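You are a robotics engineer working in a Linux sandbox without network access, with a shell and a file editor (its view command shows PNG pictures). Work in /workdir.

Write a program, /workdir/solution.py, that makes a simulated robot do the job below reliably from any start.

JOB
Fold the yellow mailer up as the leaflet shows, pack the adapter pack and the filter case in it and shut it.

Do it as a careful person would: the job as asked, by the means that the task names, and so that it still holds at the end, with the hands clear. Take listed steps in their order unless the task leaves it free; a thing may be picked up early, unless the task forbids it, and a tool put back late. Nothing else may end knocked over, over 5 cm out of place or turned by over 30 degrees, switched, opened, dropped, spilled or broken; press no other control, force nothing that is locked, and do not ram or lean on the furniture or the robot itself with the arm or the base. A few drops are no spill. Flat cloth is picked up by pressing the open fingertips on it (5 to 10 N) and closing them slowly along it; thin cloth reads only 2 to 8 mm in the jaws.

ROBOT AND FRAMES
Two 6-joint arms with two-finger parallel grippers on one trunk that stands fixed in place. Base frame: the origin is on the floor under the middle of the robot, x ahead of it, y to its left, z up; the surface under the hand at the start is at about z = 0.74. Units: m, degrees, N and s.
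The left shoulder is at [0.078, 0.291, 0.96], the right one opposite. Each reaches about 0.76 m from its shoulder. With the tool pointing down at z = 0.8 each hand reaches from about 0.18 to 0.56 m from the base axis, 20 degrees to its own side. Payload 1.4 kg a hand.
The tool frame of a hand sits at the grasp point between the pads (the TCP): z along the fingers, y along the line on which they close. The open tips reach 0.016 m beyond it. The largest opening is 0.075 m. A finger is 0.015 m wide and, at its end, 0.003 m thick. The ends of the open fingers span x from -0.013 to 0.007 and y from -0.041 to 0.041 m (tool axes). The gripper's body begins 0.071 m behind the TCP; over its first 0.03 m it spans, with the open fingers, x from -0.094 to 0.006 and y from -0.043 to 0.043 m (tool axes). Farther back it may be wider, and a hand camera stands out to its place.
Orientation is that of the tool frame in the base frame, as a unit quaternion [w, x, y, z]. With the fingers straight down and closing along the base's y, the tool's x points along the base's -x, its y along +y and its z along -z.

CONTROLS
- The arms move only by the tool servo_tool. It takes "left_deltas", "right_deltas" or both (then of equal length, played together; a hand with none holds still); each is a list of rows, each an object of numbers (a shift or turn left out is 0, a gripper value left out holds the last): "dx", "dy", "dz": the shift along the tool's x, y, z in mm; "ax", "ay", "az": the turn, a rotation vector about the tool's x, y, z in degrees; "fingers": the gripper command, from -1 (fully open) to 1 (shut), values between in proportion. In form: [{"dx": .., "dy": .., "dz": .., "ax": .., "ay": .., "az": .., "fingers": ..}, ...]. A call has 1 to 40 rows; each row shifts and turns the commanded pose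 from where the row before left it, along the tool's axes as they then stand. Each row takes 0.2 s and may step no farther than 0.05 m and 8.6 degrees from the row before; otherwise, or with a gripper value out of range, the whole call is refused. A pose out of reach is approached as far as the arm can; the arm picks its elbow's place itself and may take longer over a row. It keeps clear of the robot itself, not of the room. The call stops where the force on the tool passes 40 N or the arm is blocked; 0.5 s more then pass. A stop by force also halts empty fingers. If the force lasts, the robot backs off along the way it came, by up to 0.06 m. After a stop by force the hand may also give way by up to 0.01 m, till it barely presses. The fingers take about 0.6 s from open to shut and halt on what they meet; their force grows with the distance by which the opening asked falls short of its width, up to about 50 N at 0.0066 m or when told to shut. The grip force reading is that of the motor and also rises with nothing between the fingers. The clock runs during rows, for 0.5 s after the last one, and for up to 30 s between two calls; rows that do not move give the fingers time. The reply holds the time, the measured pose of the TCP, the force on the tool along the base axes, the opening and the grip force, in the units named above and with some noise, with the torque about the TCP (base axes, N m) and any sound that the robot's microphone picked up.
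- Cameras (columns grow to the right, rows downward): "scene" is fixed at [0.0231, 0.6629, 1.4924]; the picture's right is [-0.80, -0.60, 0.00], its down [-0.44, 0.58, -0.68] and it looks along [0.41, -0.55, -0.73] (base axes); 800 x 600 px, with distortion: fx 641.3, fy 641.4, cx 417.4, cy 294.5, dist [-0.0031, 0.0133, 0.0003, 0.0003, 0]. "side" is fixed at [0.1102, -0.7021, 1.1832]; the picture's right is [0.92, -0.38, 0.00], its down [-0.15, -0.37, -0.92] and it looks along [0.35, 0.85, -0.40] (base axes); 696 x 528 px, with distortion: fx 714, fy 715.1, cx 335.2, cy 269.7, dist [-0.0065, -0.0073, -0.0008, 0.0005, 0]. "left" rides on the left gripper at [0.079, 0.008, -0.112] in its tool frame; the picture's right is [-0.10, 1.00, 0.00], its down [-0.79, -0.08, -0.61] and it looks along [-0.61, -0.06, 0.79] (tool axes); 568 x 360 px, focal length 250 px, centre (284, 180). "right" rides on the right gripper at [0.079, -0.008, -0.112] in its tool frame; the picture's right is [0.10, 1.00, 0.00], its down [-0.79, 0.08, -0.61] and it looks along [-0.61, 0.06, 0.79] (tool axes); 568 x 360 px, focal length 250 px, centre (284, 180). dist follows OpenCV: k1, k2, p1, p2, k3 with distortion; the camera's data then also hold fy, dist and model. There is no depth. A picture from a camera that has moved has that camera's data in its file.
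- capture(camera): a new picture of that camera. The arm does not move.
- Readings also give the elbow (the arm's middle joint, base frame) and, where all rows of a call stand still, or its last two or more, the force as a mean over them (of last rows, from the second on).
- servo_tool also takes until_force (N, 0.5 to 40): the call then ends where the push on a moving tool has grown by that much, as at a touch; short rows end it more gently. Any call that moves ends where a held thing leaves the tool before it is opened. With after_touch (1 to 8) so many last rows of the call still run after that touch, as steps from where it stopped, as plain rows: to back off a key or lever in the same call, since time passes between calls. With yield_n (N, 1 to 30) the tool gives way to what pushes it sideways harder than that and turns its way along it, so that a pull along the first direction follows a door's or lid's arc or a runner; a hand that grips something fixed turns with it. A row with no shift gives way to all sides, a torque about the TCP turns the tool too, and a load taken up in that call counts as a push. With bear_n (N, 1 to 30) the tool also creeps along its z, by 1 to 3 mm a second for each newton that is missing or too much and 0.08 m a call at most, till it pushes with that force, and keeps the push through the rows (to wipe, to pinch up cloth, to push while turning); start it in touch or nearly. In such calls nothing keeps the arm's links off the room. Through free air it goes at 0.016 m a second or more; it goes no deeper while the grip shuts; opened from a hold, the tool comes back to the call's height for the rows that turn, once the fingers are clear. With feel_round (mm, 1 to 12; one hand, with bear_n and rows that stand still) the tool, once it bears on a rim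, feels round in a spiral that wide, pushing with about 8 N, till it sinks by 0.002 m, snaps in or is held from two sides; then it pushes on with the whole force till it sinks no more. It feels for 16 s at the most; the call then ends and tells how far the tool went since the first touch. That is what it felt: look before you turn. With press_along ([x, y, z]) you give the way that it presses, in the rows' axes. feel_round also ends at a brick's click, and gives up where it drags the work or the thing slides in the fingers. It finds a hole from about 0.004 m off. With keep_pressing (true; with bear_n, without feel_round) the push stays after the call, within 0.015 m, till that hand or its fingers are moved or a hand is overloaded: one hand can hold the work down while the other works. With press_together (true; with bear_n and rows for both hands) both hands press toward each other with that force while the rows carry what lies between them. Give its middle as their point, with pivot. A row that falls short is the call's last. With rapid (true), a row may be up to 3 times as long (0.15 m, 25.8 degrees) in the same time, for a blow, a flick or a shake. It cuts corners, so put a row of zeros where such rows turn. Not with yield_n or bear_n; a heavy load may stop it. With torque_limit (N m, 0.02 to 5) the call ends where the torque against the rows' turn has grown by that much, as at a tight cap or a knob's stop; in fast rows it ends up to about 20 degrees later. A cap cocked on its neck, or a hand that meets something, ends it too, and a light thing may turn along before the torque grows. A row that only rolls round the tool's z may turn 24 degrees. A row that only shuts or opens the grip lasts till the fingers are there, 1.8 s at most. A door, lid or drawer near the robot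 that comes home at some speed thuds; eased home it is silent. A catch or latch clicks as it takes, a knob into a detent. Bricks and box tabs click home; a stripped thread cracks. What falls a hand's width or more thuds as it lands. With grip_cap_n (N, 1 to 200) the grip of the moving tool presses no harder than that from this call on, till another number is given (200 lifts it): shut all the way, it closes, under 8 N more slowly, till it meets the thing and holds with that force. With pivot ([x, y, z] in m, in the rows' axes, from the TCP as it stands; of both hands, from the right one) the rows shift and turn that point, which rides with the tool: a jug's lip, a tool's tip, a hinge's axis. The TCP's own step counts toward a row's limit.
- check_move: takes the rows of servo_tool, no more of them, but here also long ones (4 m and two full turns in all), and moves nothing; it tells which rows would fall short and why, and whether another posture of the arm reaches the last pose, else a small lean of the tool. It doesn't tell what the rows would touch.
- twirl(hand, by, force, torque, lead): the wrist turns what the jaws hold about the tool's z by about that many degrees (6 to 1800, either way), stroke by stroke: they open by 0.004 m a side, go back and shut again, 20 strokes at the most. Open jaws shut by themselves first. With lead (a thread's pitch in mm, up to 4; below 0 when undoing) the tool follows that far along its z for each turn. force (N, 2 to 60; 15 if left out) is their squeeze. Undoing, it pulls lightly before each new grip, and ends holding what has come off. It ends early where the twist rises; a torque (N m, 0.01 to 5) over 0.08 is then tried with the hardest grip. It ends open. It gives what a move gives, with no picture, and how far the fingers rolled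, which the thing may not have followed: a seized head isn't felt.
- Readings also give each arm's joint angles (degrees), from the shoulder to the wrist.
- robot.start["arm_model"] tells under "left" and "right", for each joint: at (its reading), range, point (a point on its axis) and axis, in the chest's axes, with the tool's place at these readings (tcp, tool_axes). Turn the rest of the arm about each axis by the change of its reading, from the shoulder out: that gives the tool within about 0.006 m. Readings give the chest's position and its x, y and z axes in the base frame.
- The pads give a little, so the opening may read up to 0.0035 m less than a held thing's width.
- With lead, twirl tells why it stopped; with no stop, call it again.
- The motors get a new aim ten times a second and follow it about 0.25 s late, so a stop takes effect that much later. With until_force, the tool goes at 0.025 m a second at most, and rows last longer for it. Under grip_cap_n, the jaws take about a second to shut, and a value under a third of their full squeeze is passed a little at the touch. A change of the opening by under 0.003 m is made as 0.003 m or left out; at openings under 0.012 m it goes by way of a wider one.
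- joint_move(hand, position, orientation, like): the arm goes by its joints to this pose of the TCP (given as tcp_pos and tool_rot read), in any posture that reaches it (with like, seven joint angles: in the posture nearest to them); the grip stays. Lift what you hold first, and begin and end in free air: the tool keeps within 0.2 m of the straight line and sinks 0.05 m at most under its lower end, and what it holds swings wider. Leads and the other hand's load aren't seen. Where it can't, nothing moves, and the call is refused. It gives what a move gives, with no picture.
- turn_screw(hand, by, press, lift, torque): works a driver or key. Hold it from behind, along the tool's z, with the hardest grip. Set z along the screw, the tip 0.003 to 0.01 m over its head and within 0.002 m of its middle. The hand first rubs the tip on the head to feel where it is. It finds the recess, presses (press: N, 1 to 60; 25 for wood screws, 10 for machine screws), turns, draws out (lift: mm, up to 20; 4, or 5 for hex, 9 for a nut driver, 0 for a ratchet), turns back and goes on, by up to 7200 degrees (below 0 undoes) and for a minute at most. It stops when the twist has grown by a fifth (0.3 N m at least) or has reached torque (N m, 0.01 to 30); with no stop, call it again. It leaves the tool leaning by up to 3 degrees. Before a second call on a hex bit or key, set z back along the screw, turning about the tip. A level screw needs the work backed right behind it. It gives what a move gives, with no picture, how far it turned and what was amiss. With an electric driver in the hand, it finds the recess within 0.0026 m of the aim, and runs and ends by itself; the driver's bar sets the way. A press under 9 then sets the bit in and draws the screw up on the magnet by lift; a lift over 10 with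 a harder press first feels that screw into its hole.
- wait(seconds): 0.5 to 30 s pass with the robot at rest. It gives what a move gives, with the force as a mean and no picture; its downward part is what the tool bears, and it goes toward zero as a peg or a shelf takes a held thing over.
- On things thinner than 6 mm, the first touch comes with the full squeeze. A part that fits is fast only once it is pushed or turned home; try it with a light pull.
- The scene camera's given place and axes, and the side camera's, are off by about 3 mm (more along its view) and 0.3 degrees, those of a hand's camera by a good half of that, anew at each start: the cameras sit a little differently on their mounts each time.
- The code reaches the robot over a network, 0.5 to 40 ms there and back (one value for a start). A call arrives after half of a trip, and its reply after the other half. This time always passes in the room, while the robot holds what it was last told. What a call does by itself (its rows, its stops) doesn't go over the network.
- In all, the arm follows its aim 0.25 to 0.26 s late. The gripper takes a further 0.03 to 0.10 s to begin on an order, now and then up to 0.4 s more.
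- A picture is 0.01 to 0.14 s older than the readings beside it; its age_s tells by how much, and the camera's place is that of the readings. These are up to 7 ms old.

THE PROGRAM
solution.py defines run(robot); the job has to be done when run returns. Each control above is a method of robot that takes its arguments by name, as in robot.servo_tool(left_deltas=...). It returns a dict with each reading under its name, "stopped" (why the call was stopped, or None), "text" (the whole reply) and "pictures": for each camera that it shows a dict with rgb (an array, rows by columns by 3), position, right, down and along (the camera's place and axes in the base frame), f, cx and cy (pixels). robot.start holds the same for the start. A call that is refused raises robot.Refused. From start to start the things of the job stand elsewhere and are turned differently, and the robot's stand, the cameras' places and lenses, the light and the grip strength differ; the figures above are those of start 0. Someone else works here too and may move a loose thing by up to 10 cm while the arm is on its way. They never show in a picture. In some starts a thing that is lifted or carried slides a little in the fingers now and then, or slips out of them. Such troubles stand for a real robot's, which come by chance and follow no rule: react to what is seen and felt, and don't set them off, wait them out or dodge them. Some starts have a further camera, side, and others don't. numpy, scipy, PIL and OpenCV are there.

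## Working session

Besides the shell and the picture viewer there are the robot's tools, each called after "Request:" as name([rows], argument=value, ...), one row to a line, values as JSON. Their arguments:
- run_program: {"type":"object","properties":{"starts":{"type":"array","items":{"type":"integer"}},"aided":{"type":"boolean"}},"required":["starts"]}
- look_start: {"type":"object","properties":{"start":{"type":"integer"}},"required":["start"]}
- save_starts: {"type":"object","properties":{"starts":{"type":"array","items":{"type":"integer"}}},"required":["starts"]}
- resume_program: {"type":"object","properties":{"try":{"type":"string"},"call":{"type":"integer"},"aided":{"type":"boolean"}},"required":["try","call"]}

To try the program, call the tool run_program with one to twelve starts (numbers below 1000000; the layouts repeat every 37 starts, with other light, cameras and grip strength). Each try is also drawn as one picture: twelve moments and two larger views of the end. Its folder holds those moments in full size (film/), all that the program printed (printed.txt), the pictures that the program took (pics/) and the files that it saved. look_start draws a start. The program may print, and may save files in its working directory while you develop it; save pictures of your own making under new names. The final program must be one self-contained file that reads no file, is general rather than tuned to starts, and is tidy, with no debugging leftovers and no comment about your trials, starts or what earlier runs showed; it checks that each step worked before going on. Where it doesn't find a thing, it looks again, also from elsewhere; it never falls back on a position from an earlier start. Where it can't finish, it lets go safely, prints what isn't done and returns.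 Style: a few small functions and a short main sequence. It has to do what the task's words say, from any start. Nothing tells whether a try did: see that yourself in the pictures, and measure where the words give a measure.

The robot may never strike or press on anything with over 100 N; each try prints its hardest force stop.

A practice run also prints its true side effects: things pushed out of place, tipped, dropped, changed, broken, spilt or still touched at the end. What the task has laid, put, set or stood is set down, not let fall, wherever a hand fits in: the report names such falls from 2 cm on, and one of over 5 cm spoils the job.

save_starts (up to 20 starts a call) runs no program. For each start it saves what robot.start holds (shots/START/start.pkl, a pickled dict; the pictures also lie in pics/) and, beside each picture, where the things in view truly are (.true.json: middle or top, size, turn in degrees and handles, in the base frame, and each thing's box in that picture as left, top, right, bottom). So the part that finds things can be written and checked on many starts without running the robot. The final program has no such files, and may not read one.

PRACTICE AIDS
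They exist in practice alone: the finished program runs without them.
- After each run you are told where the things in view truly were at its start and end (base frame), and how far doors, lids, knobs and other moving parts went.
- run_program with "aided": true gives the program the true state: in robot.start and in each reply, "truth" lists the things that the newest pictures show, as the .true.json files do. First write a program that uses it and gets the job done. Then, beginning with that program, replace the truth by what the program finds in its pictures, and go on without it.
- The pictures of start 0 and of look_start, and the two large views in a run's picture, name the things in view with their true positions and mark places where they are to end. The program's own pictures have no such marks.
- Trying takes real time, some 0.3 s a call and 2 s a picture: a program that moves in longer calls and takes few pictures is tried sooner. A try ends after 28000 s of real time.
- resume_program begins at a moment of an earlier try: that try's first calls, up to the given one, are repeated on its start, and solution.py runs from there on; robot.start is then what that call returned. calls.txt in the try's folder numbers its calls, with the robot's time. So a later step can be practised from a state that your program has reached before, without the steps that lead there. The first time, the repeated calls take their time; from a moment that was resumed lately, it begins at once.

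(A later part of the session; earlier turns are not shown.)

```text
truly, at the start (base frame, m): yellow mailer middle [0.364, 0.107, 0.741], turned -107.0 degrees; adapter pack middle [0.314, -0.3, 0.753], turned -177.0 degrees; yellow mailer inside top [0.368, 0.106, 0.743], turned -107.0 degrees; filter case middle [0.31, -0.21, 0.752], turned -177.0 degrees; yellow mailer right front ear middle [0.25, 0.027, 0.741], turned to -0.0 degrees (shut 90.0, open 0.0); yellow mailer front wall middle [0.281, 0.133, 0.741], turned to 0.0 degrees (shut 90.0, open 0.0); yellow mailer right inner wall middle [0.31, -0.071, 0.741], turned to 0.0 degrees (shut 90.0, open 0.0); goods tray middle [0.312, -0.255, 0.746], turned -177.0 degrees; yellow mailer right outer wall middle [0.33, -0.006, 0.741], turned to -0.0 degrees (shut 90.0, open 0.0); yellow mailer right wall top middle [0.32, -0.039, 0.741], turned to 0.0 degrees (shut 90.0, open 0.0); yellow mailer left front ear middle [0.314, 0.237, 0.741], turned to -0.0 degrees (shut 90.0, open 0.0); yellow mailer right back ear middle [0.414, -0.023, 0.741], turned to 0.0 degrees (shut 90.0, open 0.0); yellow mailer back wall middle [0.447, 0.082, 0.741], turned to -0.0 degrees (shut 90.0, open 0.0); yellow mailer left outer wall middle [0.399, 0.221, 0.741], turned to -0.0 degrees (shut 90.0, open 0.0); yellow mailer left wall top middle [0.408, 0.254, 0.741], turned to 0.0 degrees (shut 90.0, open 0.0); yellow mailer right lid wing middle [0.501, -0.038, 0.741], turned to 0.0 degrees (shut 90.0, open 0.0)
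truly, at the end (base frame, m): yellow mailer middle [0.419, 0.134, 0.741], turned -79.0 degrees; adapter pack middle [0.412, 0.169, 0.752], turned 101.0 degrees; yellow mailer inside top [0.423, 0.135, 0.743], turned -79.0 degrees; filter case middle [0.428, 0.1, 0.751], turned 102.0 degrees; yellow mailer left wall top middle [0.403, 0.218, 0.803], turned to 82.7 degrees (shut 90.0, open 0.0); yellow mailer right wall top middle [0.435, 0.05, 0.803], turned to 82.5 degrees (shut 90.0, open 0.0); yellow mailer left front ear middle [0.372, 0.211, 0.771], turned to 89.5 degrees (shut 90.0, open 0.0); yellow mailer right front ear middle [0.404, 0.044, 0.771], turned to 89.5 degrees (shut 90.0, open 0.0); yellow mailer left outer wall middle [0.402, 0.221, 0.772], turned to 89.6 degrees (shut 90.0, open 0.0); yellow mailer left lid wing middle [0.405, 0.209, 0.778], turned to 92.7 degrees (shut 90.0, open 0.0); yellow mailer left inner wall middle [0.404, 0.214, 0.773], turned to 96.6 degrees (shut 90.0, open 0.0); yellow mailer right outer wall middle [0.436, 0.047, 0.772], turned to 89.6 degrees (shut 90.0, open 0.0); yellow mailer right lid wing middle [0.434, 0.058, 0.778], turned to 89.8 degrees (shut 90.0, open 0.0); yellow mailer right inner wall middle [0.434, 0.054, 0.773], turned to 96.7 degrees (shut 90.0, open 0.0); yellow mailer left back ear middle [0.433, 0.223, 0.77], turned to 89.5 degrees (shut 90.0, open 0.0); yellow mailer right back ear middle [0.465, 0.056, 0.77], turned to 89.5 degrees (shut 90.0, open 0.0)
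truly, parts that move: yellow mailer right front ear turns from 90 (shut) to 0 (open) degrees: -0 at the start, -11.7 to 144.3 on the way, 89.5 at the end; yellow mailer front wall turns from 90 (shut) to 0 (open) degrees: 0 at the start, 0 to 140.5 on the way, 89.2 at the end; yellow mailer right inner wall turns from 90 (shut) to 0 (open) degrees: 0 at the start, -0.1 to 106.7 on the way, 96.7 at the end; yellow mailer right outer wall turns from 90 (shut) to 0 (open) degrees: -0 at the start, -0 to 90.4 on the way, 89.6 at the end; yellow mailer right wall top turns from 90 (shut) to 0 (open) degrees: 0 at the start, -0.5 to 99.6 on the way, 82.5 at the end; yellow mailer left front ear turns from 90 (shut) to 0 (open) degrees: -0 at the start, -11.7 to 140.1 on the way, 89.5 at the end; yellow mailer right back ear turns from 90 (shut) to 0 (open) degrees: 0 at the start, -54.7 to 137.1 on the way, 89.5 at the end; yellow mailer back wall turns from 90 (shut) to 0 (open) degrees: -0 at the start, -0.2 to 155 on the way, 91.2 at the end
  solved 1.5 [5, 5] [358.5 107.5 -16.8] [364. 107. -17.]
slide the mailer within reach x2
  solved 1.8 [5, 5] [391.5 142.3   6.2] [399. 141.   6.]
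fold the front wall x3

start 28: the program ran to its end; ended at 345 s after 163 calls; force stops 3, the hardest at 40 N; side effects: none; picture: runs/089_start28/film.png
truly, at the start (base frame, m): yellow mailer middle [0.341, 0.097, 0.741], turned -92.0 degrees; adapter pack middle [0.437, -0.265, 0.753], turned 117.0 degrees; yellow mailer inside top [0.345, 0.097, 0.743], turned -92.0 degrees; filter case middle [0.517, -0.224, 0.752], turned 117.0 degrees; yellow mailer front wall middle [0.255, 0.1, 0.741], turned to 0.0 degrees (shut 90.0, open 0.0); yellow mailer left front ear middle [0.26, 0.21, 0.741], turned to -0.0 degrees (shut 90.0, open 0.0); yellow mailer right front ear middle [0.251, -0.009, 0.741], turned to -0.0 degrees (shut 90.0, open 0.0); yellow mailer left outer wall middle [0.346, 0.216, 0.741], turned to -0.0 degrees (shut 90.0, open 0.0); yellow mailer right outer wall middle [0.336, -0.022, 0.741], turned to -0.0 degrees (shut 90.0, open 0.0); yellow mailer back wall middle [0.428, 0.093, 0.741], turned to -0.0 degrees (shut 90.0, open 0.0); yellow mailer left wall top middle [0.348, 0.249, 0.741], turned to 0.0 degrees (shut 90.0, open 0.0); yellow mailer right wall top middle [0.335, -0.056, 0.741], turned to 0.0 degrees (shut 90.0, open 0.0); yellow mailer left back ear middle [0.432, 0.203, 0.741], turned to 0.0 degrees (shut 90.0, open 0.0); yellow mailer left inner wall middle [0.349, 0.283, 0.741], turned to 0.0 degrees (shut 90.0, open 0.0); yellow mailer right back ear middle [0.422, -0.017, 0.741], turned to 0.0 degrees (shut 90.0, open 0.0); yellow mailer right inner wall middle [0.333, -0.089, 0.741], turned to 0.0 degrees (shut 90.0, open 0.0)
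truly, at the end (base frame, m): yellow mailer middle [0.383, 0.14, 0.741], turned -84.0 degrees; adapter pack middle [0.437, -0.265, 0.753], turned 117.0 degrees; yellow mailer inside top [0.387, 0.14, 0.743], turned -84.0 degrees; filter case middle [0.517, -0.224, 0.752], turned 117.0 degrees; yellow mailer left front ear middle [0.31, 0.242, 0.77], turned to -0.3 degrees (shut 90.0, open 0.0); yellow mailer right front ear middle [0.355, 0.049, 0.775], turned to 84.7 degrees (shut 90.0, open 0.0); yellow mailer left lid wing middle [0.447, 0.246, 0.857], turned to 0.3 degrees (shut 90.0, open 0.0); yellow mailer right lid wing middle [0.468, 0.048, 0.857], turned to 0.1 degrees (shut 90.0, open 0.0); yellow mailer right back ear middle [0.429, 0.055, 0.774], turned to 80.9 degrees (shut 90.0, open 0.0); yellow mailer right wall top middle [0.399, -0.012, 0.742], turned to -0.1 degrees (shut 90.0, open 0.0); yellow mailer right outer wall middle [0.396, 0.021, 0.742], turned to 0.0 degrees (shut 90.0, open 0.0); yellow mailer left outer wall middle [0.371, 0.258, 0.742], turned to 0.1 degrees (shut 90.0, open 0.0); yellow mailer left wall top middle [0.367, 0.292, 0.742], turned to -0.5 degrees (shut 90.0, open 0.0); yellow mailer right inner wall middle [0.403, -0.046, 0.742], turned to 0.1 degrees (shut 90.0, open 0.0); yellow mailer left inner wall middle [0.364, 0.325, 0.742], turned to 0.5 degrees (shut 90.0, open 0.0); yellow mailer left back ear middle [0.439, 0.255, 0.769], turned to -14.1 degrees (shut 90.0, open 0.0)
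truly, parts that move: yellow mailer front wall turns from 90 (shut) to 0 (open) degrees: 0 at the start, 0 to 140.3 on the way, 79.6 at the end; yellow mailer left front ear turns from 90 (shut) to 0 (open) degrees: -0 at the start, -11.2 to -0 on the way, -0.3 at the end; yellow mailer right front ear turns from 90 (shut) to 0 (open) degrees: -0 at the start, -11.2 to 142.8 on the way, 84.7 at the end; yellow mailer left outer wall turns from 90 (shut) to 0 (open) degrees: -0 at the start, -0.1 to 0.3 on the way, 0.1 at the end; yellow mailer right outer wall turns from 90 (shut) to 0 (open) degrees: -0 at the start, -0.1 to 1 on the way, 0 at the end; yellow mailer back wall turns from 90 (shut) to 0 (open) degrees: -0 at the start, -0.2 to 148.9 on the way, 80.7 at the end; yellow mailer left wall top turns from 90 (shut) to 0 (open) degrees: 0 at the start, -0.5 to 0.1 on the way, -0.5 at the end; yellow mailer right wall top turns from 90 (shut) to 0 (open) degrees: 0 at the start, -0.6 to 0.1 on the way, -0.1 at the end
  solved 1.7 [5, 5] [337.1  96.   -2.5] [341.  97.  -2.]
slide the mailer within reach x2
  solved 1.9 [5, 5] [384.6 136.    6.4] [390. 136.   6.]
fold the front wall x3
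  !STOP 140 fold_ear stopped in row 5 (left hand): the force on the tool passed its limit at 40 N (the readings are from 
fold the left ears: the arm stopped: stopped in row 5 (left hand): the force on the tool passed its limit at 40 N (the readings are from after the stop); the commanded pose is now the measured one
  !STOP 149 fold_ear stopped in row 5 (left hand): the force on the tool passed its limit at 40 N (the readings are from 
fold the left ears: the arm stopped: stopped in row 5 (left hand): the force on the tool passed its limit at 40 N (the readings are from after the stop); the commanded pose is now the measured one
  !STOP 158 fold_ear stopped in row 4 (left hand): the force on the tool passed its limit at 40 N (the readings are from 
fold the left ears: the arm stopped: stopped in row 4 (left hand): the force on the tool passed its limit at 40 N (the readings are from after the stop); the commanded pose is now the measured one
fold the left ears x3
ENDED Failed('could not fold the left ears') ['job:90', 'fold_all_ears:1461', 'achieve:97', 'achieve:1434']

start 30: the program ran to its end; ended at 646 s after 306 calls; force stops 0; side effects: none; picture: runs/089_start30/film.png
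truly, at the start (base frame, m): yellow mailer middle [0.437, 0.189, 0.741], turned -118.0 degrees; adapter pack middle [0.453, -0.196, 0.753], turned -171.0 degrees; yellow mailer inside top [0.44, 0.187, 0.743], turned -118.0 degrees; filter case middle [0.438, -0.108, 0.752], turned -171.0 degrees; yellow mailer front wall middle [0.36, 0.229, 0.741], turned to 0.0 degrees (shut 90.0, open 0.0); yellow mailer right front ear middle [0.31, 0.131, 0.741], turned to -0.0 degrees (shut 90.0, open 0.0); yellow mailer left front ear middle [0.412, 0.326, 0.741], turned to -0.0 degrees (shut 90.0, open 0.0); yellow mailer right outer wall middle [0.382, 0.084, 0.741], turned to -0.0 degrees (shut 90.0, open 0.0); yellow mailer right wall top middle [0.366, 0.054, 0.741], turned to 0.0 degrees (shut 90.0, open 0.0); yellow mailer left outer wall middle [0.492, 0.295, 0.741], turned to -0.0 degrees (shut 90.0, open 0.0); yellow mailer right inner wall middle [0.351, 0.024, 0.741], turned to 0.0 degrees (shut 90.0, open 0.0); yellow mailer back wall middle [0.514, 0.149, 0.741], turned to -0.0 degrees (shut 90.0, open 0.0); yellow mailer left wall top middle [0.507, 0.325, 0.741], turned to 0.0 degrees (shut 90.0, open 0.0); yellow mailer right back ear middle [0.462, 0.052, 0.741], turned to 0.0 degrees (shut 90.0, open 0.0); yellow mailer left inner wall middle [0.523, 0.354, 0.741], turned to 0.0 degrees (shut 90.0, open 0.0); yellow mailer left back ear middle [0.563, 0.247, 0.741], turned to 0.0 degrees (shut 90.0, open 0.0)
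truly, at the end (base frame, m): yellow mailer middle [0.407, 0.139, 0.741], turned -80.0 degrees; adapter pack middle [0.402, 0.174, 0.752], turned 101.0 degrees; yellow mailer inside top [0.411, 0.139, 0.743], turned -80.0 degrees; filter case middle [0.414, 0.105, 0.751], turned -169.0 degrees; yellow mailer left wall top middle [0.392, 0.223, 0.803], turned to 83.7 degrees (shut 90.0, open 0.0); yellow mailer right wall top middle [0.421, 0.055, 0.803], turned to 82.3 degrees (shut 90.0, open 0.0); yellow mailer left front ear middle [0.361, 0.217, 0.771], turned to 89.5 degrees (shut 90.0, open 0.0); yellow mailer right front ear middle [0.39, 0.049, 0.771], turned to 89.5 degrees (shut 90.0, open 0.0); yellow mailer left outer wall middle [0.392, 0.226, 0.772], turned to 89.6 degrees (shut 90.0, open 0.0); yellow mailer right outer wall middle [0.422, 0.051, 0.772], turned to 89.6 degrees (shut 90.0, open 0.0); yellow mailer left lid wing middle [0.395, 0.214, 0.778], turned to 92.4 degrees (shut 90.0, open 0.0); yellow mailer right lid wing middle [0.42, 0.064, 0.778], turned to 92.8 degrees (shut 90.0, open 0.0); yellow mailer left inner wall middle [0.393, 0.219, 0.773], turned to 95.6 degrees (shut 90.0, open 0.0); yellow mailer right inner wall middle [0.421, 0.058, 0.773], turned to 97.0 degrees (shut 90.0, open 0.0); yellow mailer left back ear middle [0.423, 0.228, 0.77], turned to 89.5 degrees (shut 90.0, open 0.0); yellow mailer right back ear middle [0.452, 0.06, 0.77], turned to 89.5 degrees (shut 90.0, open 0.0)
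truly, parts that move: yellow mailer front wall turns from 90 (shut) to 0 (open) degrees: 0 at the start, 0 to 138.9 on the way, 89.2 at the end; yellow mailer right front ear turns from 90 (shut) to 0 (open) degrees: -0 at the start, -8.3 to 143.2 on the way, 89.5 at the end; yellow mailer left front ear turns from 90 (shut) to 0 (open) degrees: -0 at the start, -8.3 to 142.4 on the way, 89.5 at the end; yellow mailer right outer wall turns from 90 (shut) to 0 (open) degrees: -0 at the start, -0.4 to 90.4 on the way, 89.6 at the end; yellow mailer right wall top turns from 90 (shut) to 0 (open) degrees: 0 at the start, -0.6 to 99.4 on the way, 82.3 at the end; yellow mailer left outer wall turns from 90 (shut) to 0 (open) degrees: -0 at the start, -0 to 90.4 on the way, 89.6 at the end; yellow mailer right inner wall turns from 90 (shut) to 0 (open) degrees: 0 at the start, 0 to 110.8 on the way, 97 at the end; yellow mailer back wall turns from 90 (shut) to 0 (open) degrees: -0 at the start, -0.2 to 155.7 on the way, 91.2 at the end
  solved 1.9 [5, 5] [435.4 190.1 -27.4] [437. 189. -28.]
slide the mailer within reach x2
  solved 1.9 [5, 5] [396.1 176.9   8.3] [397. 175.   8.]
fold the front wall x3

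start 32: the program ran to its end; ended at 661 s after 318 calls; force stops 1, the hardest at 40 N; side effects: none; picture: runs/089_start32/film.png
truly, at the start (base frame, m): yellow mailer middle [0.444, 0.1, 0.741], turned -109.0 degrees; adapter pack middle [0.443, -0.251, 0.753], turned 126.0 degrees; yellow mailer inside top [0.447, 0.099, 0.743], turned -109.0 degrees; filter case middle [0.516, -0.199, 0.752], turned 126.0 degrees; yellow mailer left front ear middle [0.399, 0.232, 0.741], turned to -0.0 degrees (shut 90.0, open 0.0); yellow mailer left inner wall middle [0.504, 0.276, 0.741], turned to 0.0 degrees (shut 90.0, open 0.0); yellow mailer left wall top middle [0.494, 0.245, 0.741], turned to 0.0 degrees (shut 90.0, open 0.0); yellow mailer left outer wall middle [0.482, 0.213, 0.741], turned to -0.0 degrees (shut 90.0, open 0.0); yellow mailer front wall middle [0.362, 0.129, 0.741], turned to 0.0 degrees (shut 90.0, open 0.0); goods tray middle [0.479, -0.225, 0.746], turned 126.0 degrees; yellow mailer left back ear middle [0.56, 0.176, 0.741], turned to 0.0 degrees (shut 90.0, open 0.0)
truly, at the end (base frame, m): yellow mailer middle [0.423, 0.135, 0.741], turned -81.0 degrees; adapter pack middle [0.414, 0.169, 0.752], turned 100.0 degrees; yellow mailer inside top [0.427, 0.135, 0.743], turned -81.0 degrees; filter case middle [0.424, 0.098, 0.751], turned 100.0 degrees; yellow mailer left wall top middle [0.411, 0.219, 0.803], turned to 83.3 degrees (shut 90.0, open 0.0); yellow mailer right wall top middle [0.436, 0.05, 0.803], turned to 82.1 degrees (shut 90.0, open 0.0); yellow mailer left front ear middle [0.379, 0.214, 0.771], turned to 89.5 degrees (shut 90.0, open 0.0); yellow mailer right front ear middle [0.405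, 0.046, 0.771], turned to 89.5 degrees (shut 90.0, open 0.0); yellow mailer left outer wall middle [0.41, 0.222, 0.772], turned to 89.6 degrees (shut 90.0, open 0.0); yellow mailer right outer wall middle [0.437, 0.047, 0.772], turned to 89.6 degrees (shut 90.0, open 0.0); yellow mailer left lid wing middle [0.413, 0.209, 0.778], turned to 94.6 degrees (shut 90.0, open 0.0); yellow mailer left inner wall middle [0.411, 0.215, 0.773], turned to 96.0 degrees (shut 90.0, open 0.0); yellow mailer right lid wing middle [0.435, 0.059, 0.778], turned to 91.2 degrees (shut 90.0, open 0.0); yellow mailer right inner wall middle [0.436, 0.054, 0.773], turned to 97.2 degrees (shut 90.0, open 0.0); yellow mailer left back ear middle [0.441, 0.223, 0.77], turned to 89.5 degrees (shut 90.0, open 0.0); yellow mailer right back ear middle [0.467, 0.055, 0.77], turned to 89.5 degrees (shut 90.0, open 0.0)
truly, parts that move: yellow mailer left front ear turns from 90 (shut) to 0 (open) degrees: -0 at the start, -12.3 to 143 on the way, 89.5 at the end; yellow mailer left inner wall turns from 90 (shut) to 0 (open) degrees: 0 at the start, 0 to 110.2 on the way, 96 at the end; yellow mailer left wall top turns from 90 (shut) to 0 (open) degrees: 0 at the start, -0.4 to 99 on the way, 83.3 at the end; yellow mailer left outer wall turns from 90 (shut) to 0 (open) degrees: -0 at the start, -0 to 90.4 on the way, 89.6 at the end; yellow mailer front wall turns from 90 (shut) to 0 (open) degrees: 0 at the start, 0 to 140.8 on the way, 89.2 at the end; yellow mailer left back ear turns from 90 (shut) to 0 (open) degrees: 0 at the start, -46.4 to 143.1 on the way, 89.5 at the end; yellow mailer right inner wall turns from 90 (shut) to 0 (open) degrees: 0 at the start, 0 to 103 on the way,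 97.2 at the end; yellow mailer right wall top turns from 90 (shut) to 0 (open) degrees: 0 at the start, -0.6 to 99.6 on the way, 82.1 at the end
  solved 1.7 [5, 5] [438.6 102.8 -19. ] [444. 100. -19.]
slide the mailer within reach x3
  solved 2.0 [5, 5] [395.8 138.4   8.3] [403. 134.   8.]
fold the front wall x3
  !STOP 152 fold_ear stopped in row 5 (left hand): the force on the tool passed its limit at 40 N (the readings are from 
fold the left ears: the arm stopped: stopped in row 5 (left hand): the force on the tool passed its limit at 40 N (the readings are from after the stop); the commanded pose is now the measured one
fold the left ears x2

start 34: the program ran to its end; ended at 637 s after 308 calls; force stops 0; side effects: none; picture: runs/089_start34/film.png
truly, at the start (base frame, m): yellow mailer middle [0.371, 0.017, 0.741], turned -87.0 degrees; adapter pack middle [0.537, -0.299, 0.753], turned -126.0 degrees; yellow mailer inside top [0.375, 0.017, 0.743], turned -87.0 degrees; filter case middle [0.463, -0.247, 0.752], turned -126.0 degrees; yellow mailer front wall middle [0.284, 0.012, 0.741], turned to 0.0 degrees (shut 90.0, open 0.0); yellow mailer left front ear middle [0.279, 0.122, 0.741], turned to -0.0 degrees (shut 90.0, open 0.0); yellow mailer left outer wall middle [0.364, 0.136, 0.741], turned to -0.0 degrees (shut 90.0, open 0.0); yellow mailer right front ear middle [0.291, -0.097, 0.741], turned to -0.0 degrees (shut 90.0, open 0.0); yellow mailer left wall top middle [0.362, 0.17, 0.741], turned to 0.0 degrees (shut 90.0, open 0.0); yellow mailer left inner wall middle [0.36, 0.203, 0.741], turned to 0.0 degrees (shut 90.0, open 0.0); yellow mailer right outer wall middle [0.377, -0.102, 0.741], turned to -0.0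 degrees (shut 90.0, open 0.0); yellow mailer back wall middle [0.458, 0.022, 0.741], turned to -0.0 degrees (shut 90.0, open 0.0); yellow mailer left back ear middle [0.45, 0.132, 0.741], turned to 0.0 degrees (shut 90.0, open 0.0); yellow mailer right wall top middle [0.379, -0.135, 0.741], turned to 0.0 degrees (shut 90.0, open 0.0); yellow mailer right back ear middle [0.462, -0.088, 0.741], turned to 0.0 degrees (shut 90.0, open 0.0); yellow mailer right inner wall middle [0.381, -0.169, 0.741], turned to 0.0 degrees (shut 90.0, open 0.0)
truly, at the end (base frame, m): yellow mailer middle [0.394, 0.131, 0.741], turned -78.0 degrees; adapter pack middle [0.384, 0.164, 0.752], turned -77.0 degrees; yellow mailer inside top [0.398, 0.132, 0.743], turned -78.0 degrees; filter case middle [0.398, 0.097, 0.751], turned -167.0 degrees; yellow mailer left wall top middle [0.377, 0.215, 0.803], turned to 82.8 degrees (shut 90.0, open 0.0); yellow mailer right wall top middle [0.412, 0.048, 0.803], turned to 81.5 degrees (shut 90.0, open 0.0); yellow mailer left front ear middle [0.346, 0.208, 0.771], turned to 89.5 degrees (shut 90.0, open 0.0); yellow mailer right front ear middle [0.381, 0.041, 0.771], turned to 89.5 degrees (shut 90.0, open 0.0); yellow mailer left outer wall middle [0.376, 0.218, 0.772], turned to 89.6 degrees (shut 90.0, open 0.0); yellow mailer right outer wall middle [0.413, 0.045, 0.772], turned to 89.6 degrees (shut 90.0, open 0.0); yellow mailer right lid wing middle [0.411, 0.056, 0.778], turned to 89.0 degrees (shut 90.0, open 0.0); yellow mailer left lid wing middle [0.379, 0.204, 0.778], turned to 96.2 degrees (shut 90.0, open 0.0); yellow mailer left inner wall middle [0.378, 0.211, 0.773], turned to 96.5 degrees (shut 90.0, open 0.0); yellow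 mailer right inner wall middle [0.411, 0.052, 0.774], turned to 97.7 degrees (shut 90.0, open 0.0); yellow mailer left back ear middle [0.407, 0.221, 0.77], turned to 89.5 degrees (shut 90.0, open 0.0); yellow mailer right back ear middle [0.442, 0.054, 0.77], turned to 89.5 degrees (shut 90.0, open 0.0)
truly, parts that move: yellow mailer front wall turns from 90 (shut) to 0 (open) degrees: 0 at the start, 0 to 142 on the way, 89.2 at the end; yellow mailer left front ear turns from 90 (shut) to 0 (open) degrees: -0 at the start, -14.7 to 143.5 on the way, 89.5 at the end; yellow mailer left outer wall turns from 90 (shut) to 0 (open) degrees: -0 at the start, -0 to 90.4 on the way, 89.6 at the end; yellow mailer right front ear turns from 90 (shut) to 0 (open) degrees: -0 at the start, -14.7 to 140.7 on the way, 89.5 at the end; yellow mailer left wall top turns from 90 (shut) to 0 (open) degrees: 0 at the start, -0.4 to 99.4 on the way, 82.8 at the end; yellow mailer left inner wall turns from 90 (shut) to 0 (open) degrees: 0 at the start, 0 to 110 on the way, 96.5 at the end; yellow mailer right outer wall turns from 90 (shut) to 0 (open) degrees: -0 at the start, -0.1 to 90.4 on the way, 89.6 at the end; yellow mailer back wall turns from 90 (shut) to 0 (open) degrees: -0 at the start, -0.2 to 154.6 on the way, 91.2 at the end
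  solved 2.3 [5, 5] [374.8  13.7   3. ] [371.  17.   3.]
slide the mailer within reach x3
  solved 2.0 [5, 5] [392.  127.   10.2] [387. 129.  10.]
fold the front wall x3

start 4: the program ran to its end; ended at 663 s after 322 calls; force stops 0; side effects: none; picture: runs/089_start4/film.png
truly, at the start (base frame, m): yellow mailer middle [0.317, 0.136, 0.741], turned -151.0 degrees; adapter pack middle [0.286, -0.217, 0.753], turned 14.0 degrees; yellow mailer inside top [0.319, 0.133, 0.743], turned -151.0 degrees; filter case middle [0.308, -0.305, 0.752], turned 14.0 degrees; goods tray middle [0.297, -0.261, 0.746], turned 14.0 degrees; yellow mailer right lid wing middle [0.316, -0.064, 0.741], turned to 0.0 degrees (shut 90.0, open 0.0); yellow mailer tuck flap middle [0.442, -0.085, 0.741], turned to -0.0 degrees (shut 90.0, open 0.0); yellow mailer back wall middle [0.36, 0.06, 0.741], turned to -0.0 degrees (shut 90.0, open 0.0); yellow mailer lid middle [0.402, -0.014, 0.741], turned to -0.0 degrees (shut 90.0, open 0.0); yellow mailer front wall middle [0.275, 0.212, 0.741], turned to 0.0 degrees (shut 90.0, open 0.0); yellow mailer right outer wall middle [0.214, 0.078, 0.741], turned to -0.0 degrees (shut 90.0, open 0.0); yellow mailer right back ear middle [0.264, 0.007, 0.741], turned to 0.0 degrees (shut 90.0, open 0.0); yellow mailer left outer wall middle [0.421, 0.194, 0.741], turned to -0.0 degrees (shut 90.0, open 0.0); yellow mailer right wall top middle [0.184, 0.061, 0.741], turned to 0.0 degrees (shut 90.0, open 0.0); yellow mailer right front ear middle [0.179, 0.157, 0.741], turned to -0.0 degrees (shut 90.0, open 0.0); yellow mailer left back ear middle [0.455, 0.115, 0.741], turned to 0.0 degrees (shut 90.0, open 0.0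)
truly, at the end (base frame, m): yellow mailer middle [0.404, 0.135, 0.741], turned -82.0 degrees; adapter pack middle [0.4, 0.17, 0.752], turned -82.0 degrees; yellow mailer inside top [0.408, 0.135, 0.743], turned -82.0 degrees; filter case middle [0.407, 0.101, 0.751], turned 99.0 degrees; yellow mailer left wall top middle [0.392, 0.219, 0.803], turned to 83.9 degrees (shut 90.0, open 0.0); yellow mailer right wall top middle [0.415, 0.05, 0.803], turned to 82.1 degrees (shut 90.0, open 0.0); yellow mailer left front ear middle [0.36, 0.215, 0.771], turned to 89.5 degrees (shut 90.0, open 0.0); yellow mailer right front ear middle [0.384, 0.046, 0.771], turned to 89.5 degrees (shut 90.0, open 0.0); yellow mailer left outer wall middle [0.392, 0.222, 0.772], turned to 89.6 degrees (shut 90.0, open 0.0); yellow mailer right outer wall middle [0.416, 0.047, 0.772], turned to 89.6 degrees (shut 90.0, open 0.0); yellow mailer left lid wing middle [0.394, 0.21, 0.778], turned to 93.7 degrees (shut 90.0, open 0.0); yellow mailer right lid wing middle [0.415, 0.059, 0.778], turned to 92.3 degrees (shut 90.0, open 0.0); yellow mailer left inner wall middle [0.392, 0.215, 0.773], turned to 95.4 degrees (shut 90.0, open 0.0); yellow mailer right inner wall middle [0.415, 0.054, 0.773], turned to 97.2 degrees (shut 90.0, open 0.0); yellow mailer left back ear middle [0.423, 0.223, 0.77], turned to 89.5 degrees (shut 90.0, open 0.0); yellow mailer right back ear middle [0.446, 0.055, 0.77], turned to 89.5 degrees (shut 90.0, open 0.0)
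truly, parts that move: yellow mailer right lid wing turns from 90 (shut) to 0 (open) degrees: 0 at the start, 0 to 155.6 on the way, 92.3 at the end; yellow mailer tuck flap turns from 90 (shut) to 0 (open) degrees: -0 at the start, -0.5 to 121.7 on the way, 88.4 at the end; yellow mailer back wall turns from 90 (shut) to 0 (open) degrees: -0 at the start, -0.2 to 153.8 on the way, 91.2 at the end; yellow mailer lid turns from 90 (shut) to 0 (open) degrees: -0 at the start, -2.3 to 91.2 on the way, 91.2 at the end; yellow mailer front wall turns from 90 (shut) to 0 (open) degrees: 0 at the start, 0 to 141.2 on the way, 89.2 at the end; yellow mailer right outer wall turns from 90 (shut) to 0 (open) degrees: -0 at the start, -0.1 to 90.4 on the way, 89.6 at the end; yellow mailer right back ear turns from 90 (shut) to 0 (open) degrees: 0 at the start, -50.1 to 140 on the way, 89.5 at the end; yellow mailer left outer wall turns from 90 (shut) to 0 (open) degrees: -0 at the start, -0.1 to 90.4 on the way, 89.6 at the end
  solved 2.7 [5, 5] [316.8 137.6 -60.5] [317. 136. -61.]
slide the mailer within reach x4
  solved 2.0 [5, 5] [385.3 142.7   9.4] [387. 139.   9.]
fold the front wall x3
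  !STOP 185 roll_side stopped in row 7 (left hand): the held thing left the tool; the commanded pose is now the measured o
  !STOP 206 roll_side stopped in row 7 (right hand): the held thing left the tool; the commanded pose is now the measured

start 8: the program ran to its end; ended at 658 s after 318 calls; force stops 0; side effects: none; picture: runs/089_start8/film.png
truly, at the start (base frame, m): yellow mailer middle [0.346, 0.073, 0.741], turned -89.0 degrees; adapter pack middle [0.252, -0.227, 0.753], turned 44.0 degrees; yellow mailer inside top [0.35, 0.073, 0.743], turned -89.0 degrees; filter case middle [0.314, -0.291, 0.752], turned 44.0 degrees; goods tray middle [0.283, -0.259, 0.746], turned 44.0 degrees; yellow mailer right inner wall middle [0.35, -0.113, 0.741], turned to 0.0 degrees (shut 90.0, open 0.0); yellow mailer left inner wall middle [0.341, 0.259, 0.741], turned to 0.0 degrees (shut 90.0, open 0.0); yellow mailer right wall top middle [0.349, -0.08, 0.741], turned to 0.0 degrees (shut 90.0, open 0.0); yellow mailer right front ear middle [0.263, -0.039, 0.741], turned to -0.0 degrees (shut 90.0, open 0.0); yellow mailer left wall top middle [0.342, 0.226, 0.741], turned to 0.0 degrees (shut 90.0, open 0.0); yellow mailer right outer wall middle [0.349, -0.046, 0.741], turned to -0.0 degrees (shut 90.0, open 0.0); yellow mailer left outer wall middle [0.343, 0.192, 0.741], turned to -0.0 degrees (shut 90.0, open 0.0); yellow mailer left front ear middle [0.257, 0.181, 0.741], turned to -0.0 degrees (shut 90.0, open 0.0); yellow mailer right back ear middle [0.434, -0.035, 0.741], turned to 0.0 degrees (shut 90.0, open 0.0); yellow mailer left back ear middle [0.429, 0.185, 0.741], turned to 0.0 degrees (shut 90.0, open 0.0); yellow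 mailer front wall middle [0.259, 0.071, 0.741], turned to 0.0 degrees (shut 90.0, open 0.0)
truly, at the end (base frame, m): yellow mailer middle [0.413, 0.144, 0.741], turned -80.0 degrees; adapter pack middle [0.405, 0.181, 0.752], turned -75.0 degrees; yellow mailer inside top [0.417, 0.145, 0.743], turned -80.0 degrees; filter case middle [0.41, 0.11, 0.751], turned 11.0 degrees; yellow mailer right wall top middle [0.428, 0.06, 0.803], turned to 82.0 degrees (shut 90.0, open 0.0); yellow mailer left wall top middle [0.399, 0.228, 0.803], turned to 84.2 degrees (shut 90.0, open 0.0); yellow mailer right front ear middle [0.397, 0.055, 0.771], turned to 89.5 degrees (shut 90.0, open 0.0); yellow mailer left front ear middle [0.367, 0.222, 0.771], turned to 89.5 degrees (shut 90.0, open 0.0); yellow mailer right outer wall middle [0.429, 0.057, 0.772], turned to 89.6 degrees (shut 90.0, open 0.0); yellow mailer right lid wing middle [0.427, 0.068, 0.778], turned to 89.6 degrees (shut 90.0, open 0.0); yellow mailer left outer wall middle [0.398, 0.231, 0.772], turned to 89.6 degrees (shut 90.0, open 0.0); yellow mailer right inner wall middle [0.427, 0.064, 0.773], turned to 97.3 degrees (shut 90.0, open 0.0); yellow mailer left inner wall middle [0.399, 0.224, 0.773], turned to 95.1 degrees (shut 90.0, open 0.0); yellow mailer left lid wing middle [0.401, 0.217, 0.778], turned to 97.8 degrees (shut 90.0, open 0.0); yellow mailer right back ear middle [0.459, 0.066, 0.77], turned to 89.5 degrees (shut 90.0, open 0.0); yellow mailer left back ear middle [0.429, 0.233, 0.77], turned to 89.5 degrees (shut 90.0, open 0.0)
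truly, parts that move: yellow mailer right inner wall turns from 90 (shut) to 0 (open) degrees: 0 at the start, 0 to 110.3 on the way, 97.3 at the end; yellow mailer left inner wall turns from 90 (shut) to 0 (open) degrees: 0 at the start, 0 to 109.8 on the way, 95.1 at the end; yellow mailer right wall top turns from 90 (shut) to 0 (open) degrees: 0 at the start, -0.6 to 99.6 on the way, 82 at the end; yellow mailer right front ear turns from 90 (shut) to 0 (open) degrees: -0 at the start, -14.6 to 142 on the way, 89.5 at the end; yellow mailer left wall top turns from 90 (shut) to 0 (open) degrees: 0 at the start, -0.4 to 99.5 on the way, 84.2 at the end; yellow mailer right outer wall turns from 90 (shut) to 0 (open) degrees: -0 at the start, -0.1 to 90.4 on the way, 89.6 at the end; yellow mailer left outer wall turns from 90 (shut) to 0 (open) degrees: -0 at the start, -0 to 90.4 on the way, 89.6 at the end; yellow mailer left front ear turns from 90 (shut) to 0 (open) degrees: -0 at the start, -14.6 to 143.4 on the way, 89.5 at the end
  solved 2.0 [5, 5] [349.   72.4   1.4] [346.  73.   1.]
slide the mailer within reach x3
  solved 1.8 [5, 5] [359.5 139.7   9.1] [355. 140.   9.]
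fold the front wall x3
```

```bash
cd /workdir; for s in 28 23 32; do echo == $s; grep -n -B14 -A3 "STOP" runs/089_start$s/log.txt | cut -c1-210 | head -48; done
```

```text
== 28
151-130 fold_ear:1010 R[-29,54,13][3,1,0]w0F[-2,-2,1]  fw=80 liw=1 rfe=142 
152-131 fold_ear:1011 wait rfe=143 
153-132 fold_ear:1012 R[-19,140,49][0,0,-1]w0F[4,1,-2]  rfe=85 
154-133 lift_off:896 L[-1,183,101][-1,-2,-1]w71F[2,-1,-3]  liw=0 M=(384,136,6,1,0) 
155-134 survey:751 L[-60,128,149][-1,-1,-1]w74F[1,1,0] R[-59,130,151][-1,-1,1]w75F[2,2,0]   
156-135 survey:752 capture  
157-136 survey:752 capture  
158-  seen 0.66 0.95 [379.2 134.9   6.2] [-4.8 -1.1  0.2] fw=80/80 bw=82/81 lfe=0/-0 lbe=-12/-14 rfe=84/85 rbe=82/81
159-MARK (2, 'fold the right ears') call 136 t=277.1 real=604
160-ACT fold the left ears 1
161-137 fold_ears:1026 R[-2,185,12][-2,0,1]w69F[1,0,2]   
162-138 fold_ears:1026 R[-7,188,-1][22,-23,23]w69F[4,-3,24]  M=(384,137,6,1,0) 
163-139 fold_ear:1008 L[88,162,38][-1,2,-2]w35F[4,2,-1]   
164-140 fold_ear:1010 L[89,141,15][60,86,0]w20F[2,1,-1]  M=(384,138,6,1,0) 
165:  !STOP 140 fold_ear stopped in row 5 (left hand): the force on the tool passed its limit at 40 N (the readings are from 
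166-141 back_off:665 L[80,200,199][-1,0,-1]w40F[5,3,0]  tf=0 
167-142 back_off:665 R[-8,231,195][-1,-1,-5]w75F[-4,-1,-3]  M=(384,137,6,1,0) 
168-143 survey:751 L[-60,129,150][-1,0,0]w75F[1,1,0] R[-61,131,143][-2,0,-7]w75F[-2,-1,0]   
169-144 survey:752 capture  
170-145 survey:752 capture  
171-  seen 0.70 0.95 [378.2 136.    6. ] [-5.8 -1.   0. ] fw=80/80 bw=82/81 lfe=0/-0 lbe=-13/-14 rfe=84/85 rbe=82/81
172-ACT fold the left ears 2
173-146 fold_ears:1026 R[-1,186,11][-1,1,0]w69F[0,-1,2]   
174-147 fold_ears:1026 R[-7,189,-1][22,-23,22]w69F[0,-4,25]  M=(384,138,6,1,0) 
175-148 fold_ear:1008 L[89,161,39][0,1,-1]w36F[4,4,-3]   
176-149 fold_ear:1010 L[91,143,15][62,88,0]w21F[3,2,-1]  M=(384,139,6,1,0) 
177:  !STOP 149 fold_ear stopped in row 5 (left hand): the force on the tool passed its limit at 40 N (the readings are from 
178-150 back_off:665 L[81,201,198][-1,-1,-2]w41F[1,2,0]  M=(384,139,6,0,0) 
179-151 back_off:665 R[-7,231,194][0,0,-6]w75F[0,-1,-2]  M=(384,138,6,0,0) 
180-152 survey:751 L[-59,128,149][-1,-1,-1]w75F[1,2,0] R[-61,131,143][-3,0,-7]w75F[1,0,-1]   
181-153 survey:752 capture  
182-154 survey:752 capture  
183-  seen 0.68 0.94 [377.2 137.4   6.1] [-6.8 -0.6  0.1] fw=81/80 bw=82/81 lfe=0/-0 lbe=-13/-14 rfe=86/85 rbe=82/81
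184-ACT fold the left ears 3
185-155 fold_ears:1026 R[1,186,11][1,1,1]w69F[-3,-1,3]   
186-156 fold_ears:1026 R[-6,189,-1][24,-23,22]w69F[1,-4,27]  M=(384,139,6,1,0) 
187-157 fold_ear:1008 L[88,160,39][-2,0,-1]w33F[-3,-4,2]   
188-158 fold_ear:1010 L[89,146,14][60,91,-1]w18F[-3,-3,1]  M=(384,140,6,1,0) 
189:  !STOP 158 fold_ear stopped in row 4 (left hand): the force on the tool passed its limit at 40 N (the readings are from 
190-159 back_off:665 L[81,205,199][0,0,-1]w38F[6,6,0]  M=(384,140,6,0,0) 
191-160 back_off:665 R[-6,232,195][-1,0,-5]w75F[0,0,-2]  M=(383,140,6,0,0) 
192-161 survey:751 L[-58,128,150][-1,0,0]w75F[3,1,0] R[-60,133,144][-2,1,-6]w75F[-1,0,0]   
== 23
123-108 fold_ear:1010 R[-29,55,13][3,2,-1]w0F[0,-1,0]  fw=80 rfe=142 
124-109 fold_ear:1011 wait  
125-110 fold_ear:1012 R[-19,141,49][0,1,-1]w0F[2,1,-2]  rfe=84 
126-111 lift_off:896 L[1,183,103][1,-2,0]w71F[0,0,-3]   
127-112 survey:751 L[-67,129,153][1,-1,3]w74F[2,2,0] R[-68,130,150][0,0,0]w75F[3,2,0]   
128-113 survey:752 capture  
129-114 survey:752 capture  
130-  seen 0.65 0.95 [388.2 146.4   6.9] [-6.8 -0.6 -0.1] fw=81/80 bw=85/85 lfe=-1/-0 lbe=-29/-28 rfe=85/84 rbe=82/81
131-MARK (2, 'fold the right ears') call 114 t=237.2 real=500
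132-ACT fold the left ears 1
133-115 fold_ears:1026 R[-1,187,11][-1,2,0]w72F[-1,-1,2]   
134-116 fold_ears:1026 R[-7,189,-2][24,-23,23]w69F[3,-3,26]  M=(395,148,7,1,0) 
135-117 fold_ear:1008 L[100,160,41][2,0,1]w34F[-5,-3,2]   
136-118 fold_ear:1010 L[99,146,14][70,90,-1]w20F[-1,-1,1]  M=(395,149,7,1,0) 
137:  !STOP 118 fold_ear stopped in row 4 (left hand): the force on the tool passed its limit at 40 N (the readings are from 
138-119 back_off:665 L[90,203,200][-1,-1,0]w40F[4,4,0]  M=(395,149,7,0,0) 
139-120 back_off:665 R[-10,233,195][-3,1,-5]w75F[-3,0,-3]  M=(395,148,7,0,0) 
140-121 survey:751 L[-70,130,150][-1,0,0]w75F[3,1,1] R[-69,130,143][-1,0,-7]w75F[0,0,1]   
== 32
165-142 fold_ear:1010 R[-28,55,12][4,2,-1]w0F[-2,-3,4]  fw=80 rfe=138 
166-143 fold_ear:1011 wait rfe=139 
167-144 fold_ear:1012 R[-18,141,48][1,1,-2]w0F[-1,0,-3]  rfe=83 
168-145 lift_off:896 L[0,184,103][0,-1,0]w69F[0,1,-3]   
169-146 survey:751 L[-69,130,150][1,0,0]w75F[-2,-1,-1] R[-71,131,149][-1,1,-1]w75F[3,0,-2]   
170-147 survey:752 capture  
171-148 survey:752 capture  
172-  seen 0.70 0.92 [399.3 138.9   8.7] [-7.7  4.9  0.7] fw=82/80 bw=83/82 lfe=-1/-0 lbe=-22/-23 rfe=82/83 rbe=85/84
173-MARK (2, 'fold the right ears') call 148 t=291.8 real=656
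174-ACT fold the left ears 1
175-149 fold_ears:1026 R[1,185,11][1,0,0]w69F[2,0,2]   
176-150 fold_ears:1026 R[-6,188,-2][23,-22,22]w69F[2,-1,22]  rwt=0 
177-151 fold_ear:1008 L[95,161,40][0,1,0]w36F[-5,-3,3]   
178-152 fold_ear:1010 L[95,142,13][65,87,-2]w21F[0,0,0]  M=(407,135,8,1,0) 
179:  !STOP 152 fold_ear stopped in row 5 (left hand): the force on the tool passed its limit at 40 N (the readings are from 
180-153 back_off:665 L[86,201,199][0,0,-1]w41F[-3,-4,-1]  M=(407,135,8,0,0) 
181-154 back_off:665 R[-7,230,195][-1,-1,-5]w75F[-1,-2,-2]  rfe=82 M=(408,135,9,0,0) 
182-155 survey:751 L[-70,129,149][0,-1,-1]w75F[2,1,1] R[-72,130,143][-2,0,-7]w75F[1,1,0]   
```

```bash
cd /workdir && for d in runs/089_start*; do echo $d; grep -E "catch_front_wall:90[5-7]" $d/log.txt | sed -E 's/.*:(90.) L(\[[^]]*\])\[[^]]*\]w([0-9]+)F\[[^,]*,[^,]*,([^ ]*)\] +(fw=[0-9]+)?.*/\1\2w\3F\4 \5;/' | tr '\n' ' ' | sed 's/905/\n  /g' | tail -n +2; echo; done; sed -n 899,910p final.py
```

```text
runs/089_start15
  [-83,27,3]w71F13 fw=2; 906[-79,27,18]w63F20 fw=32; 907[-81,27,80]w75F-2 fw=10; 
runs/089_start18
  [-83,26,1]w71F17 fw=2; 906[-74,25,16]w59F20 fw=1; 907[-81,26,78]w75F-2 ; 
  [-83,27,2]w71F15 fw=2; 906[-75,26,16]w58F18 fw=4; 907[-80,26,79]w75F-1 ; 
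  [-83,26,2]w70F16 fw=5; 906[-74,25,16]w59F16 fw=3; 907[-79,25,77]w75F-2 ; 
  [-82,26,2]w70F14 fw=5; 906[-75,25,16]w58F17 fw=4; 907[-80,25,78]w75F-2 ; 
  [-82,26,2]w71F15 fw=6; 906[-74,25,16]w58F16 ; 907[-79,25,77]w75F-3 ; 
  [-83,26,2]w70F18 fw=8; 906[-79,25,17]w59F16 fw=31; 907[-79,26,78]w74F-2 fw=9; 
runs/089_start21
  [-85,27,3]w69F18 fw=1; 906[-75,26,17]w56F22 fw=0; 907[-80,25,78]w75F-2 ; 
  [-85,27,3]w69F18 fw=1; 906[-76,26,17]w58F21 fw=0; 907[-81,26,79]w75F-3 ; 
  [-84,27,3]w70F20 fw=1; 906[-74,26,17]w56F21 fw=0; 907[-81,26,78]w75F-2 ; 
  [-84,27,3]w70F20 fw=1; 906[-75,26,17]w59F23 ; 907[-82,26,78]w75F-2 ; 
  [-84,28,4]w68F5 fw=2; 
  [-84,26,2]w72F24 ; 906[-74,25,17]w57F23 ; 907[-79,25,77]w75F-2 ; 
  [-83,26,3]w70F22 fw=3; 906[-74,25,17]w57F22 ; 907[-80,25,77]w75F-2 ; 
  [-83,26,2]w70F23 ; 906[-75,26,17]w59F24 fw=9; 907[-80,26,77]w75F-2 ; 
runs/089_start23
  [-83,26,2]w69F16 fw=1; 906[-75,26,16]w57F20 fw=9; 907[-81,26,81]w75F-2 ; 
runs/089_start26
  [-82,29,1]w73F16 fw=1; 906[-76,27,16]w59F18 fw=10; 907[-81,22,75]w75F-1 ; 
runs/089_start27
  [-84,26,2]w70F15 ; 906[-76,25,16]w57F18 fw=3; 907[-80,25,80]w75F-1 ; 
  [-87,26,2]w64F19 fw=4; 906[-81,26,18]w62F19 fw=31; 907[-82,26,79]w75F-3 fw=10; 
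runs/089_start28
  [-84,27,2]w70F20 fw=1; 906[-78,27,17]w58F20 fw=2; 907[-81,26,78]w75F-2 ; 
  [-84,26,2]w70F18 ; 906[-79,26,18]w66F22 fw=34; 907[-81,25,78]w74F-2 fw=11; 
runs/089_start30
  [-85,25,2]w67F16 fw=2; 906[-77,25,15]w57F17 fw=5; 907[-81,26,78]w75F-3 ; 
  [-83,27,1]w69F14 fw=6; 906[-77,26,15]w59F19 fw=8; 907[-80,25,78]w75F-2 ; 
runs/089_start32
  [-82,25,1]w68F16 fw=1; 906[-76,25,16]w59F20 fw=5; 907[-79,25,79]w75F-2 ; 
  [-81,26,1]w69F13 fw=6; 906[-77,26,17]w64F21 fw=37; 907[-80,25,78]w75F-1 fw=14; 
runs/089_start34
  [-83,27,1]w70F16 ; 906[-77,26,17]w59F17 fw=4; 907[-79,22,80]w75F-2 ; 
  [-84,27,2]w62F17 fw=6; 906[-79,26,17]w61F19 fw=31; 907[-78,24,80]w75F-2 fw=10; 
runs/089_start4
  [-85,25,1]w64F14 fw=1; 906[-80,25,16]w59F18 fw=6; 907[-82,24,79]w75F-4 ; 
  [-85,26,1]w65F17 fw=7; 906[-81,26,16]w58F17 fw=35; 907[-82,23,80]w75F-2 fw=11; 
runs/089_start8
  [-83,25,2]w73F18 fw=1; 906[-75,25,17]w60F20 fw=6; 907[-79,26,80]w75F-4 ; 
  [-82,25,3]w71F16 fw=7; 906[-77,25,17]w58F21 ; 907[-79,22,78]w75F-2 ; 
def catch_front_wall(cell):
    """Pin the floor with one finger, hook the front wall's edge with the other and roll the hand."""
    hand, stop = cell.left, at(-46, 25, CARD, -90, 0, 0, OPEN, 1, 12)
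    park(cell, cell.right)
    stop[2] = press(cell, hand, stop, 45) + 0.5
    cell.move({hand: [changed(stop, roll=2)] * 2}, speed=50)
    cell.move({hand: [changed(stop, roll=2, gap=gap) for gap in [66] * 4 + [62] * 6]}, grip_cap_n=5)
    cell.move({hand: [changed(stop, roll=-a, push=20, gap=58) for a in np.arange(-1, 27, 1.5)]}, grip_cap_n=6, may_slip=True)
    cell.move({hand: [changed(stop, roll=-26, push=20)] * 2 + [above(changed(stop, roll=-26), z) for z in (28, 60)]},
              may_slip=True)
    cell.fold['front wall'] = 10
```

```bash
cd /workdir && grep -n -B8 -A22 "STOP 164" runs/089_start21/log.txt | cut -c1-230; grep "MARK (1, 'lay" runs/089_start{21,18,8}/log.txt; grep -n "grip_cap" src/*.py | cut -c1-170
```

```text
187-161 survey:752 capture  
188-  seen 0.77 0.93 [392.7 139.    5. ] [-7.3 -2.  -0. ] fw=84/84 lfe=1/-0 rfe=0/-0
189-fold the front wall x9
190-MARK (1, 'fold the front wall') call 161 t=282.0 real=615
191-ACT fold the back wall 1
192-162 raise_back_wall:959 L[255,72,58][2,0,-3]w73F[-2,1,-1] R[-57,52,30][2,0,1]w40F[0,0,1]   
193-163 raise_back_wall:961 R[-78,54,68][-2,2,-3]w2F[1,1,1]  fw=46 M=(397,139,5,47,1) 
194-164 raise_back_wall:962 L[255,36,39][2,8,-2]w73F[11,1,-4]  M=(396,138,5,44,1) 
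195:  !STOP 164 raise_back_wall stopped in row 5 (left hand): the force on the tool passed its limit at 40 N (the readings are from 
196-165 back_off:665 L[231,93,199][0,1,-1]w73F[-6,-2,-3]   
197-166 back_off:665 R[-121,89,200][0,0,0]w22F[1,0,-2]  fw=71 tf=1 llw=1 M=(392,137,5,1,0) 
198-167 survey:751 L[-71,129,150][-1,-1,0]w73F[1,0,0] R[-69,130,151][1,0,1]w75F[1,1,0]   
199-168 survey:752 capture  
200-169 survey:752 capture  
201-  seen 0.60 0.92 [385.6 135.3   5.2] [-6.4 -1.7  0.2] fw=72/71 bw=0/0 lfe=1/-0 lbe=0/0 rfe=1/-0 rbe=2/0
202-ACT fold the back wall 2
203-170 raise_back_wall:959 L[252,71,62][0,0,1]w73F[-12,-2,3] R[-57,50,31][2,-2,3]w40F[-1,0,3]   
204-171 raise_back_wall:961 R[-76,52,70][0,0,-1]w3F[0,2,-1]  fw=45 M=(394,134,5,46,1) 
205-172 raise_back_wall:962 L[251,28,39][-2,0,-2]w73F[5,0,-3]   
206-173 raise_back_wall:963 R[-58,51,80][1,-1,1]w40F[0,1,-3]  fw=83 bw=1 lid=1 M=(396,134,5,2,2) 
207-174 raise_back_wall:964 R[-43,119,87][2,-1,2]w14F[-5,-3,-1]  M=(396,133,5,2,2) 
208-175 raise_back_wall:965 R[-17,76,13][3,-2,3]w0F[0,-1,2]   
209-176 raise_back_wall:965 R[-21,79,0][25,-29,24]w0F[2,0,16]  bw=3 lid=2 M=(396,133,4,0,0) 
210-177 raise_back_wall:966 L[19,26,196][4,1,-1]w73F[7,2,0]  bw=99 lid=8 tf=0 row=1 M=(396,133,5,0,0) 
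211-178 raise_back_wall:967 wait M=(395,133,5,0,0) 
212-179 raise_back_wall:968 L[226,25,130][4,-2,8]w73F[-6,-3,2]  bw=48 lid=1 
213-180 raise_back_wall:969 R[3,184,19][3,-1,1]w70F[-3,-1,0]  bw=47 lid=0 row=0 M=(390,132,5,1,0) 
214-181 fold_back_wall:980 R[3,184,13][3,-1,2]w70F[0,0,1]  M=(390,131,6,1,0) 
215-182 fold_back_wall:980 R[-5,188,-1][25,-25,23]w70F[3,-1,18]  M=(389,131,6,1,0) 
216-183 fold_back_wall:981 L[15,29,80][-3,-2,5]w73F[-5,-1,5]  bw=131 lid=1 rwt=-1 riw=1 
217-184 fold_back_wall:983 L[0,29,68][14,-10,23]w74F[4,9,25]  bw=142 lbe=-8 rbe=-8 rwt=0 M=(389,131,6,0,0) 
runs/089_start21/log.txt:MARK (1, 'lay_out') call 71 t=90.3 real=199
runs/089_start18/log.txt:MARK (1, 'lay_out') call 81 t=105.5 real=218
runs/089_start8/log.txt:MARK (1, 'lay_out') call 81 t=104.1 real=226
src/e_place.py:118:    cell.move({cell.left: [shut] * 4}, grip_cap_n=200)
src/f_fold.py:22:    cell.move({hand: [changed(stop, roll=2, gap=gap) for gap in [66] * 4 + [62] * 6]}, grip_cap_n=5)
src/f_fold.py:23:    cell.move({hand: [changed(stop, roll=-a, push=20, gap=58) for a in np.arange(-1, 27, 1.5)]}, grip_cap_n=6, may_slip=True)
src/f_fold.py:78:    cell.move({right: [held(5, 0)] * 4 + [held(45, 50)]}, grip_cap_n=25)
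src/f_fold.py:176:    cell.move({holder: [on_front_wall(0, 7)] * 4 + [above(on_front_wall(0, 32), 60)]}, grip_cap_n=200)
src/f_fold.py:191:    cell.move({holder: [held(0, 17)] * 4}, grip_cap_n=200)
src/f_fold.py:214:        cell.move({hand: [on_side(19)] * 4}, speed=50, may_slip=True, grip_cap_n=200)
src/f_fold.py:216:        cell.move({hand: [on_side(19)] * 3 + [on_side(15, push=push)] * 3}, speed=50, may_slip=True, grip_cap_n=squeeze)
src/g_pack.py:101:    cell.move({cell.right: [changed(stop, gap=0)] * 5}, frame=frame, grip_cap_n=25)
src/h_lid.py:23:    cell.move({hand: [on_tuck(rest, lid, 80, 48)] * 4}, grip_cap_n=200)
src/h_lid.py:43:    cell.move({holder: [changed(astride, gap=0)] * 4}, grip_cap_n=200)
```

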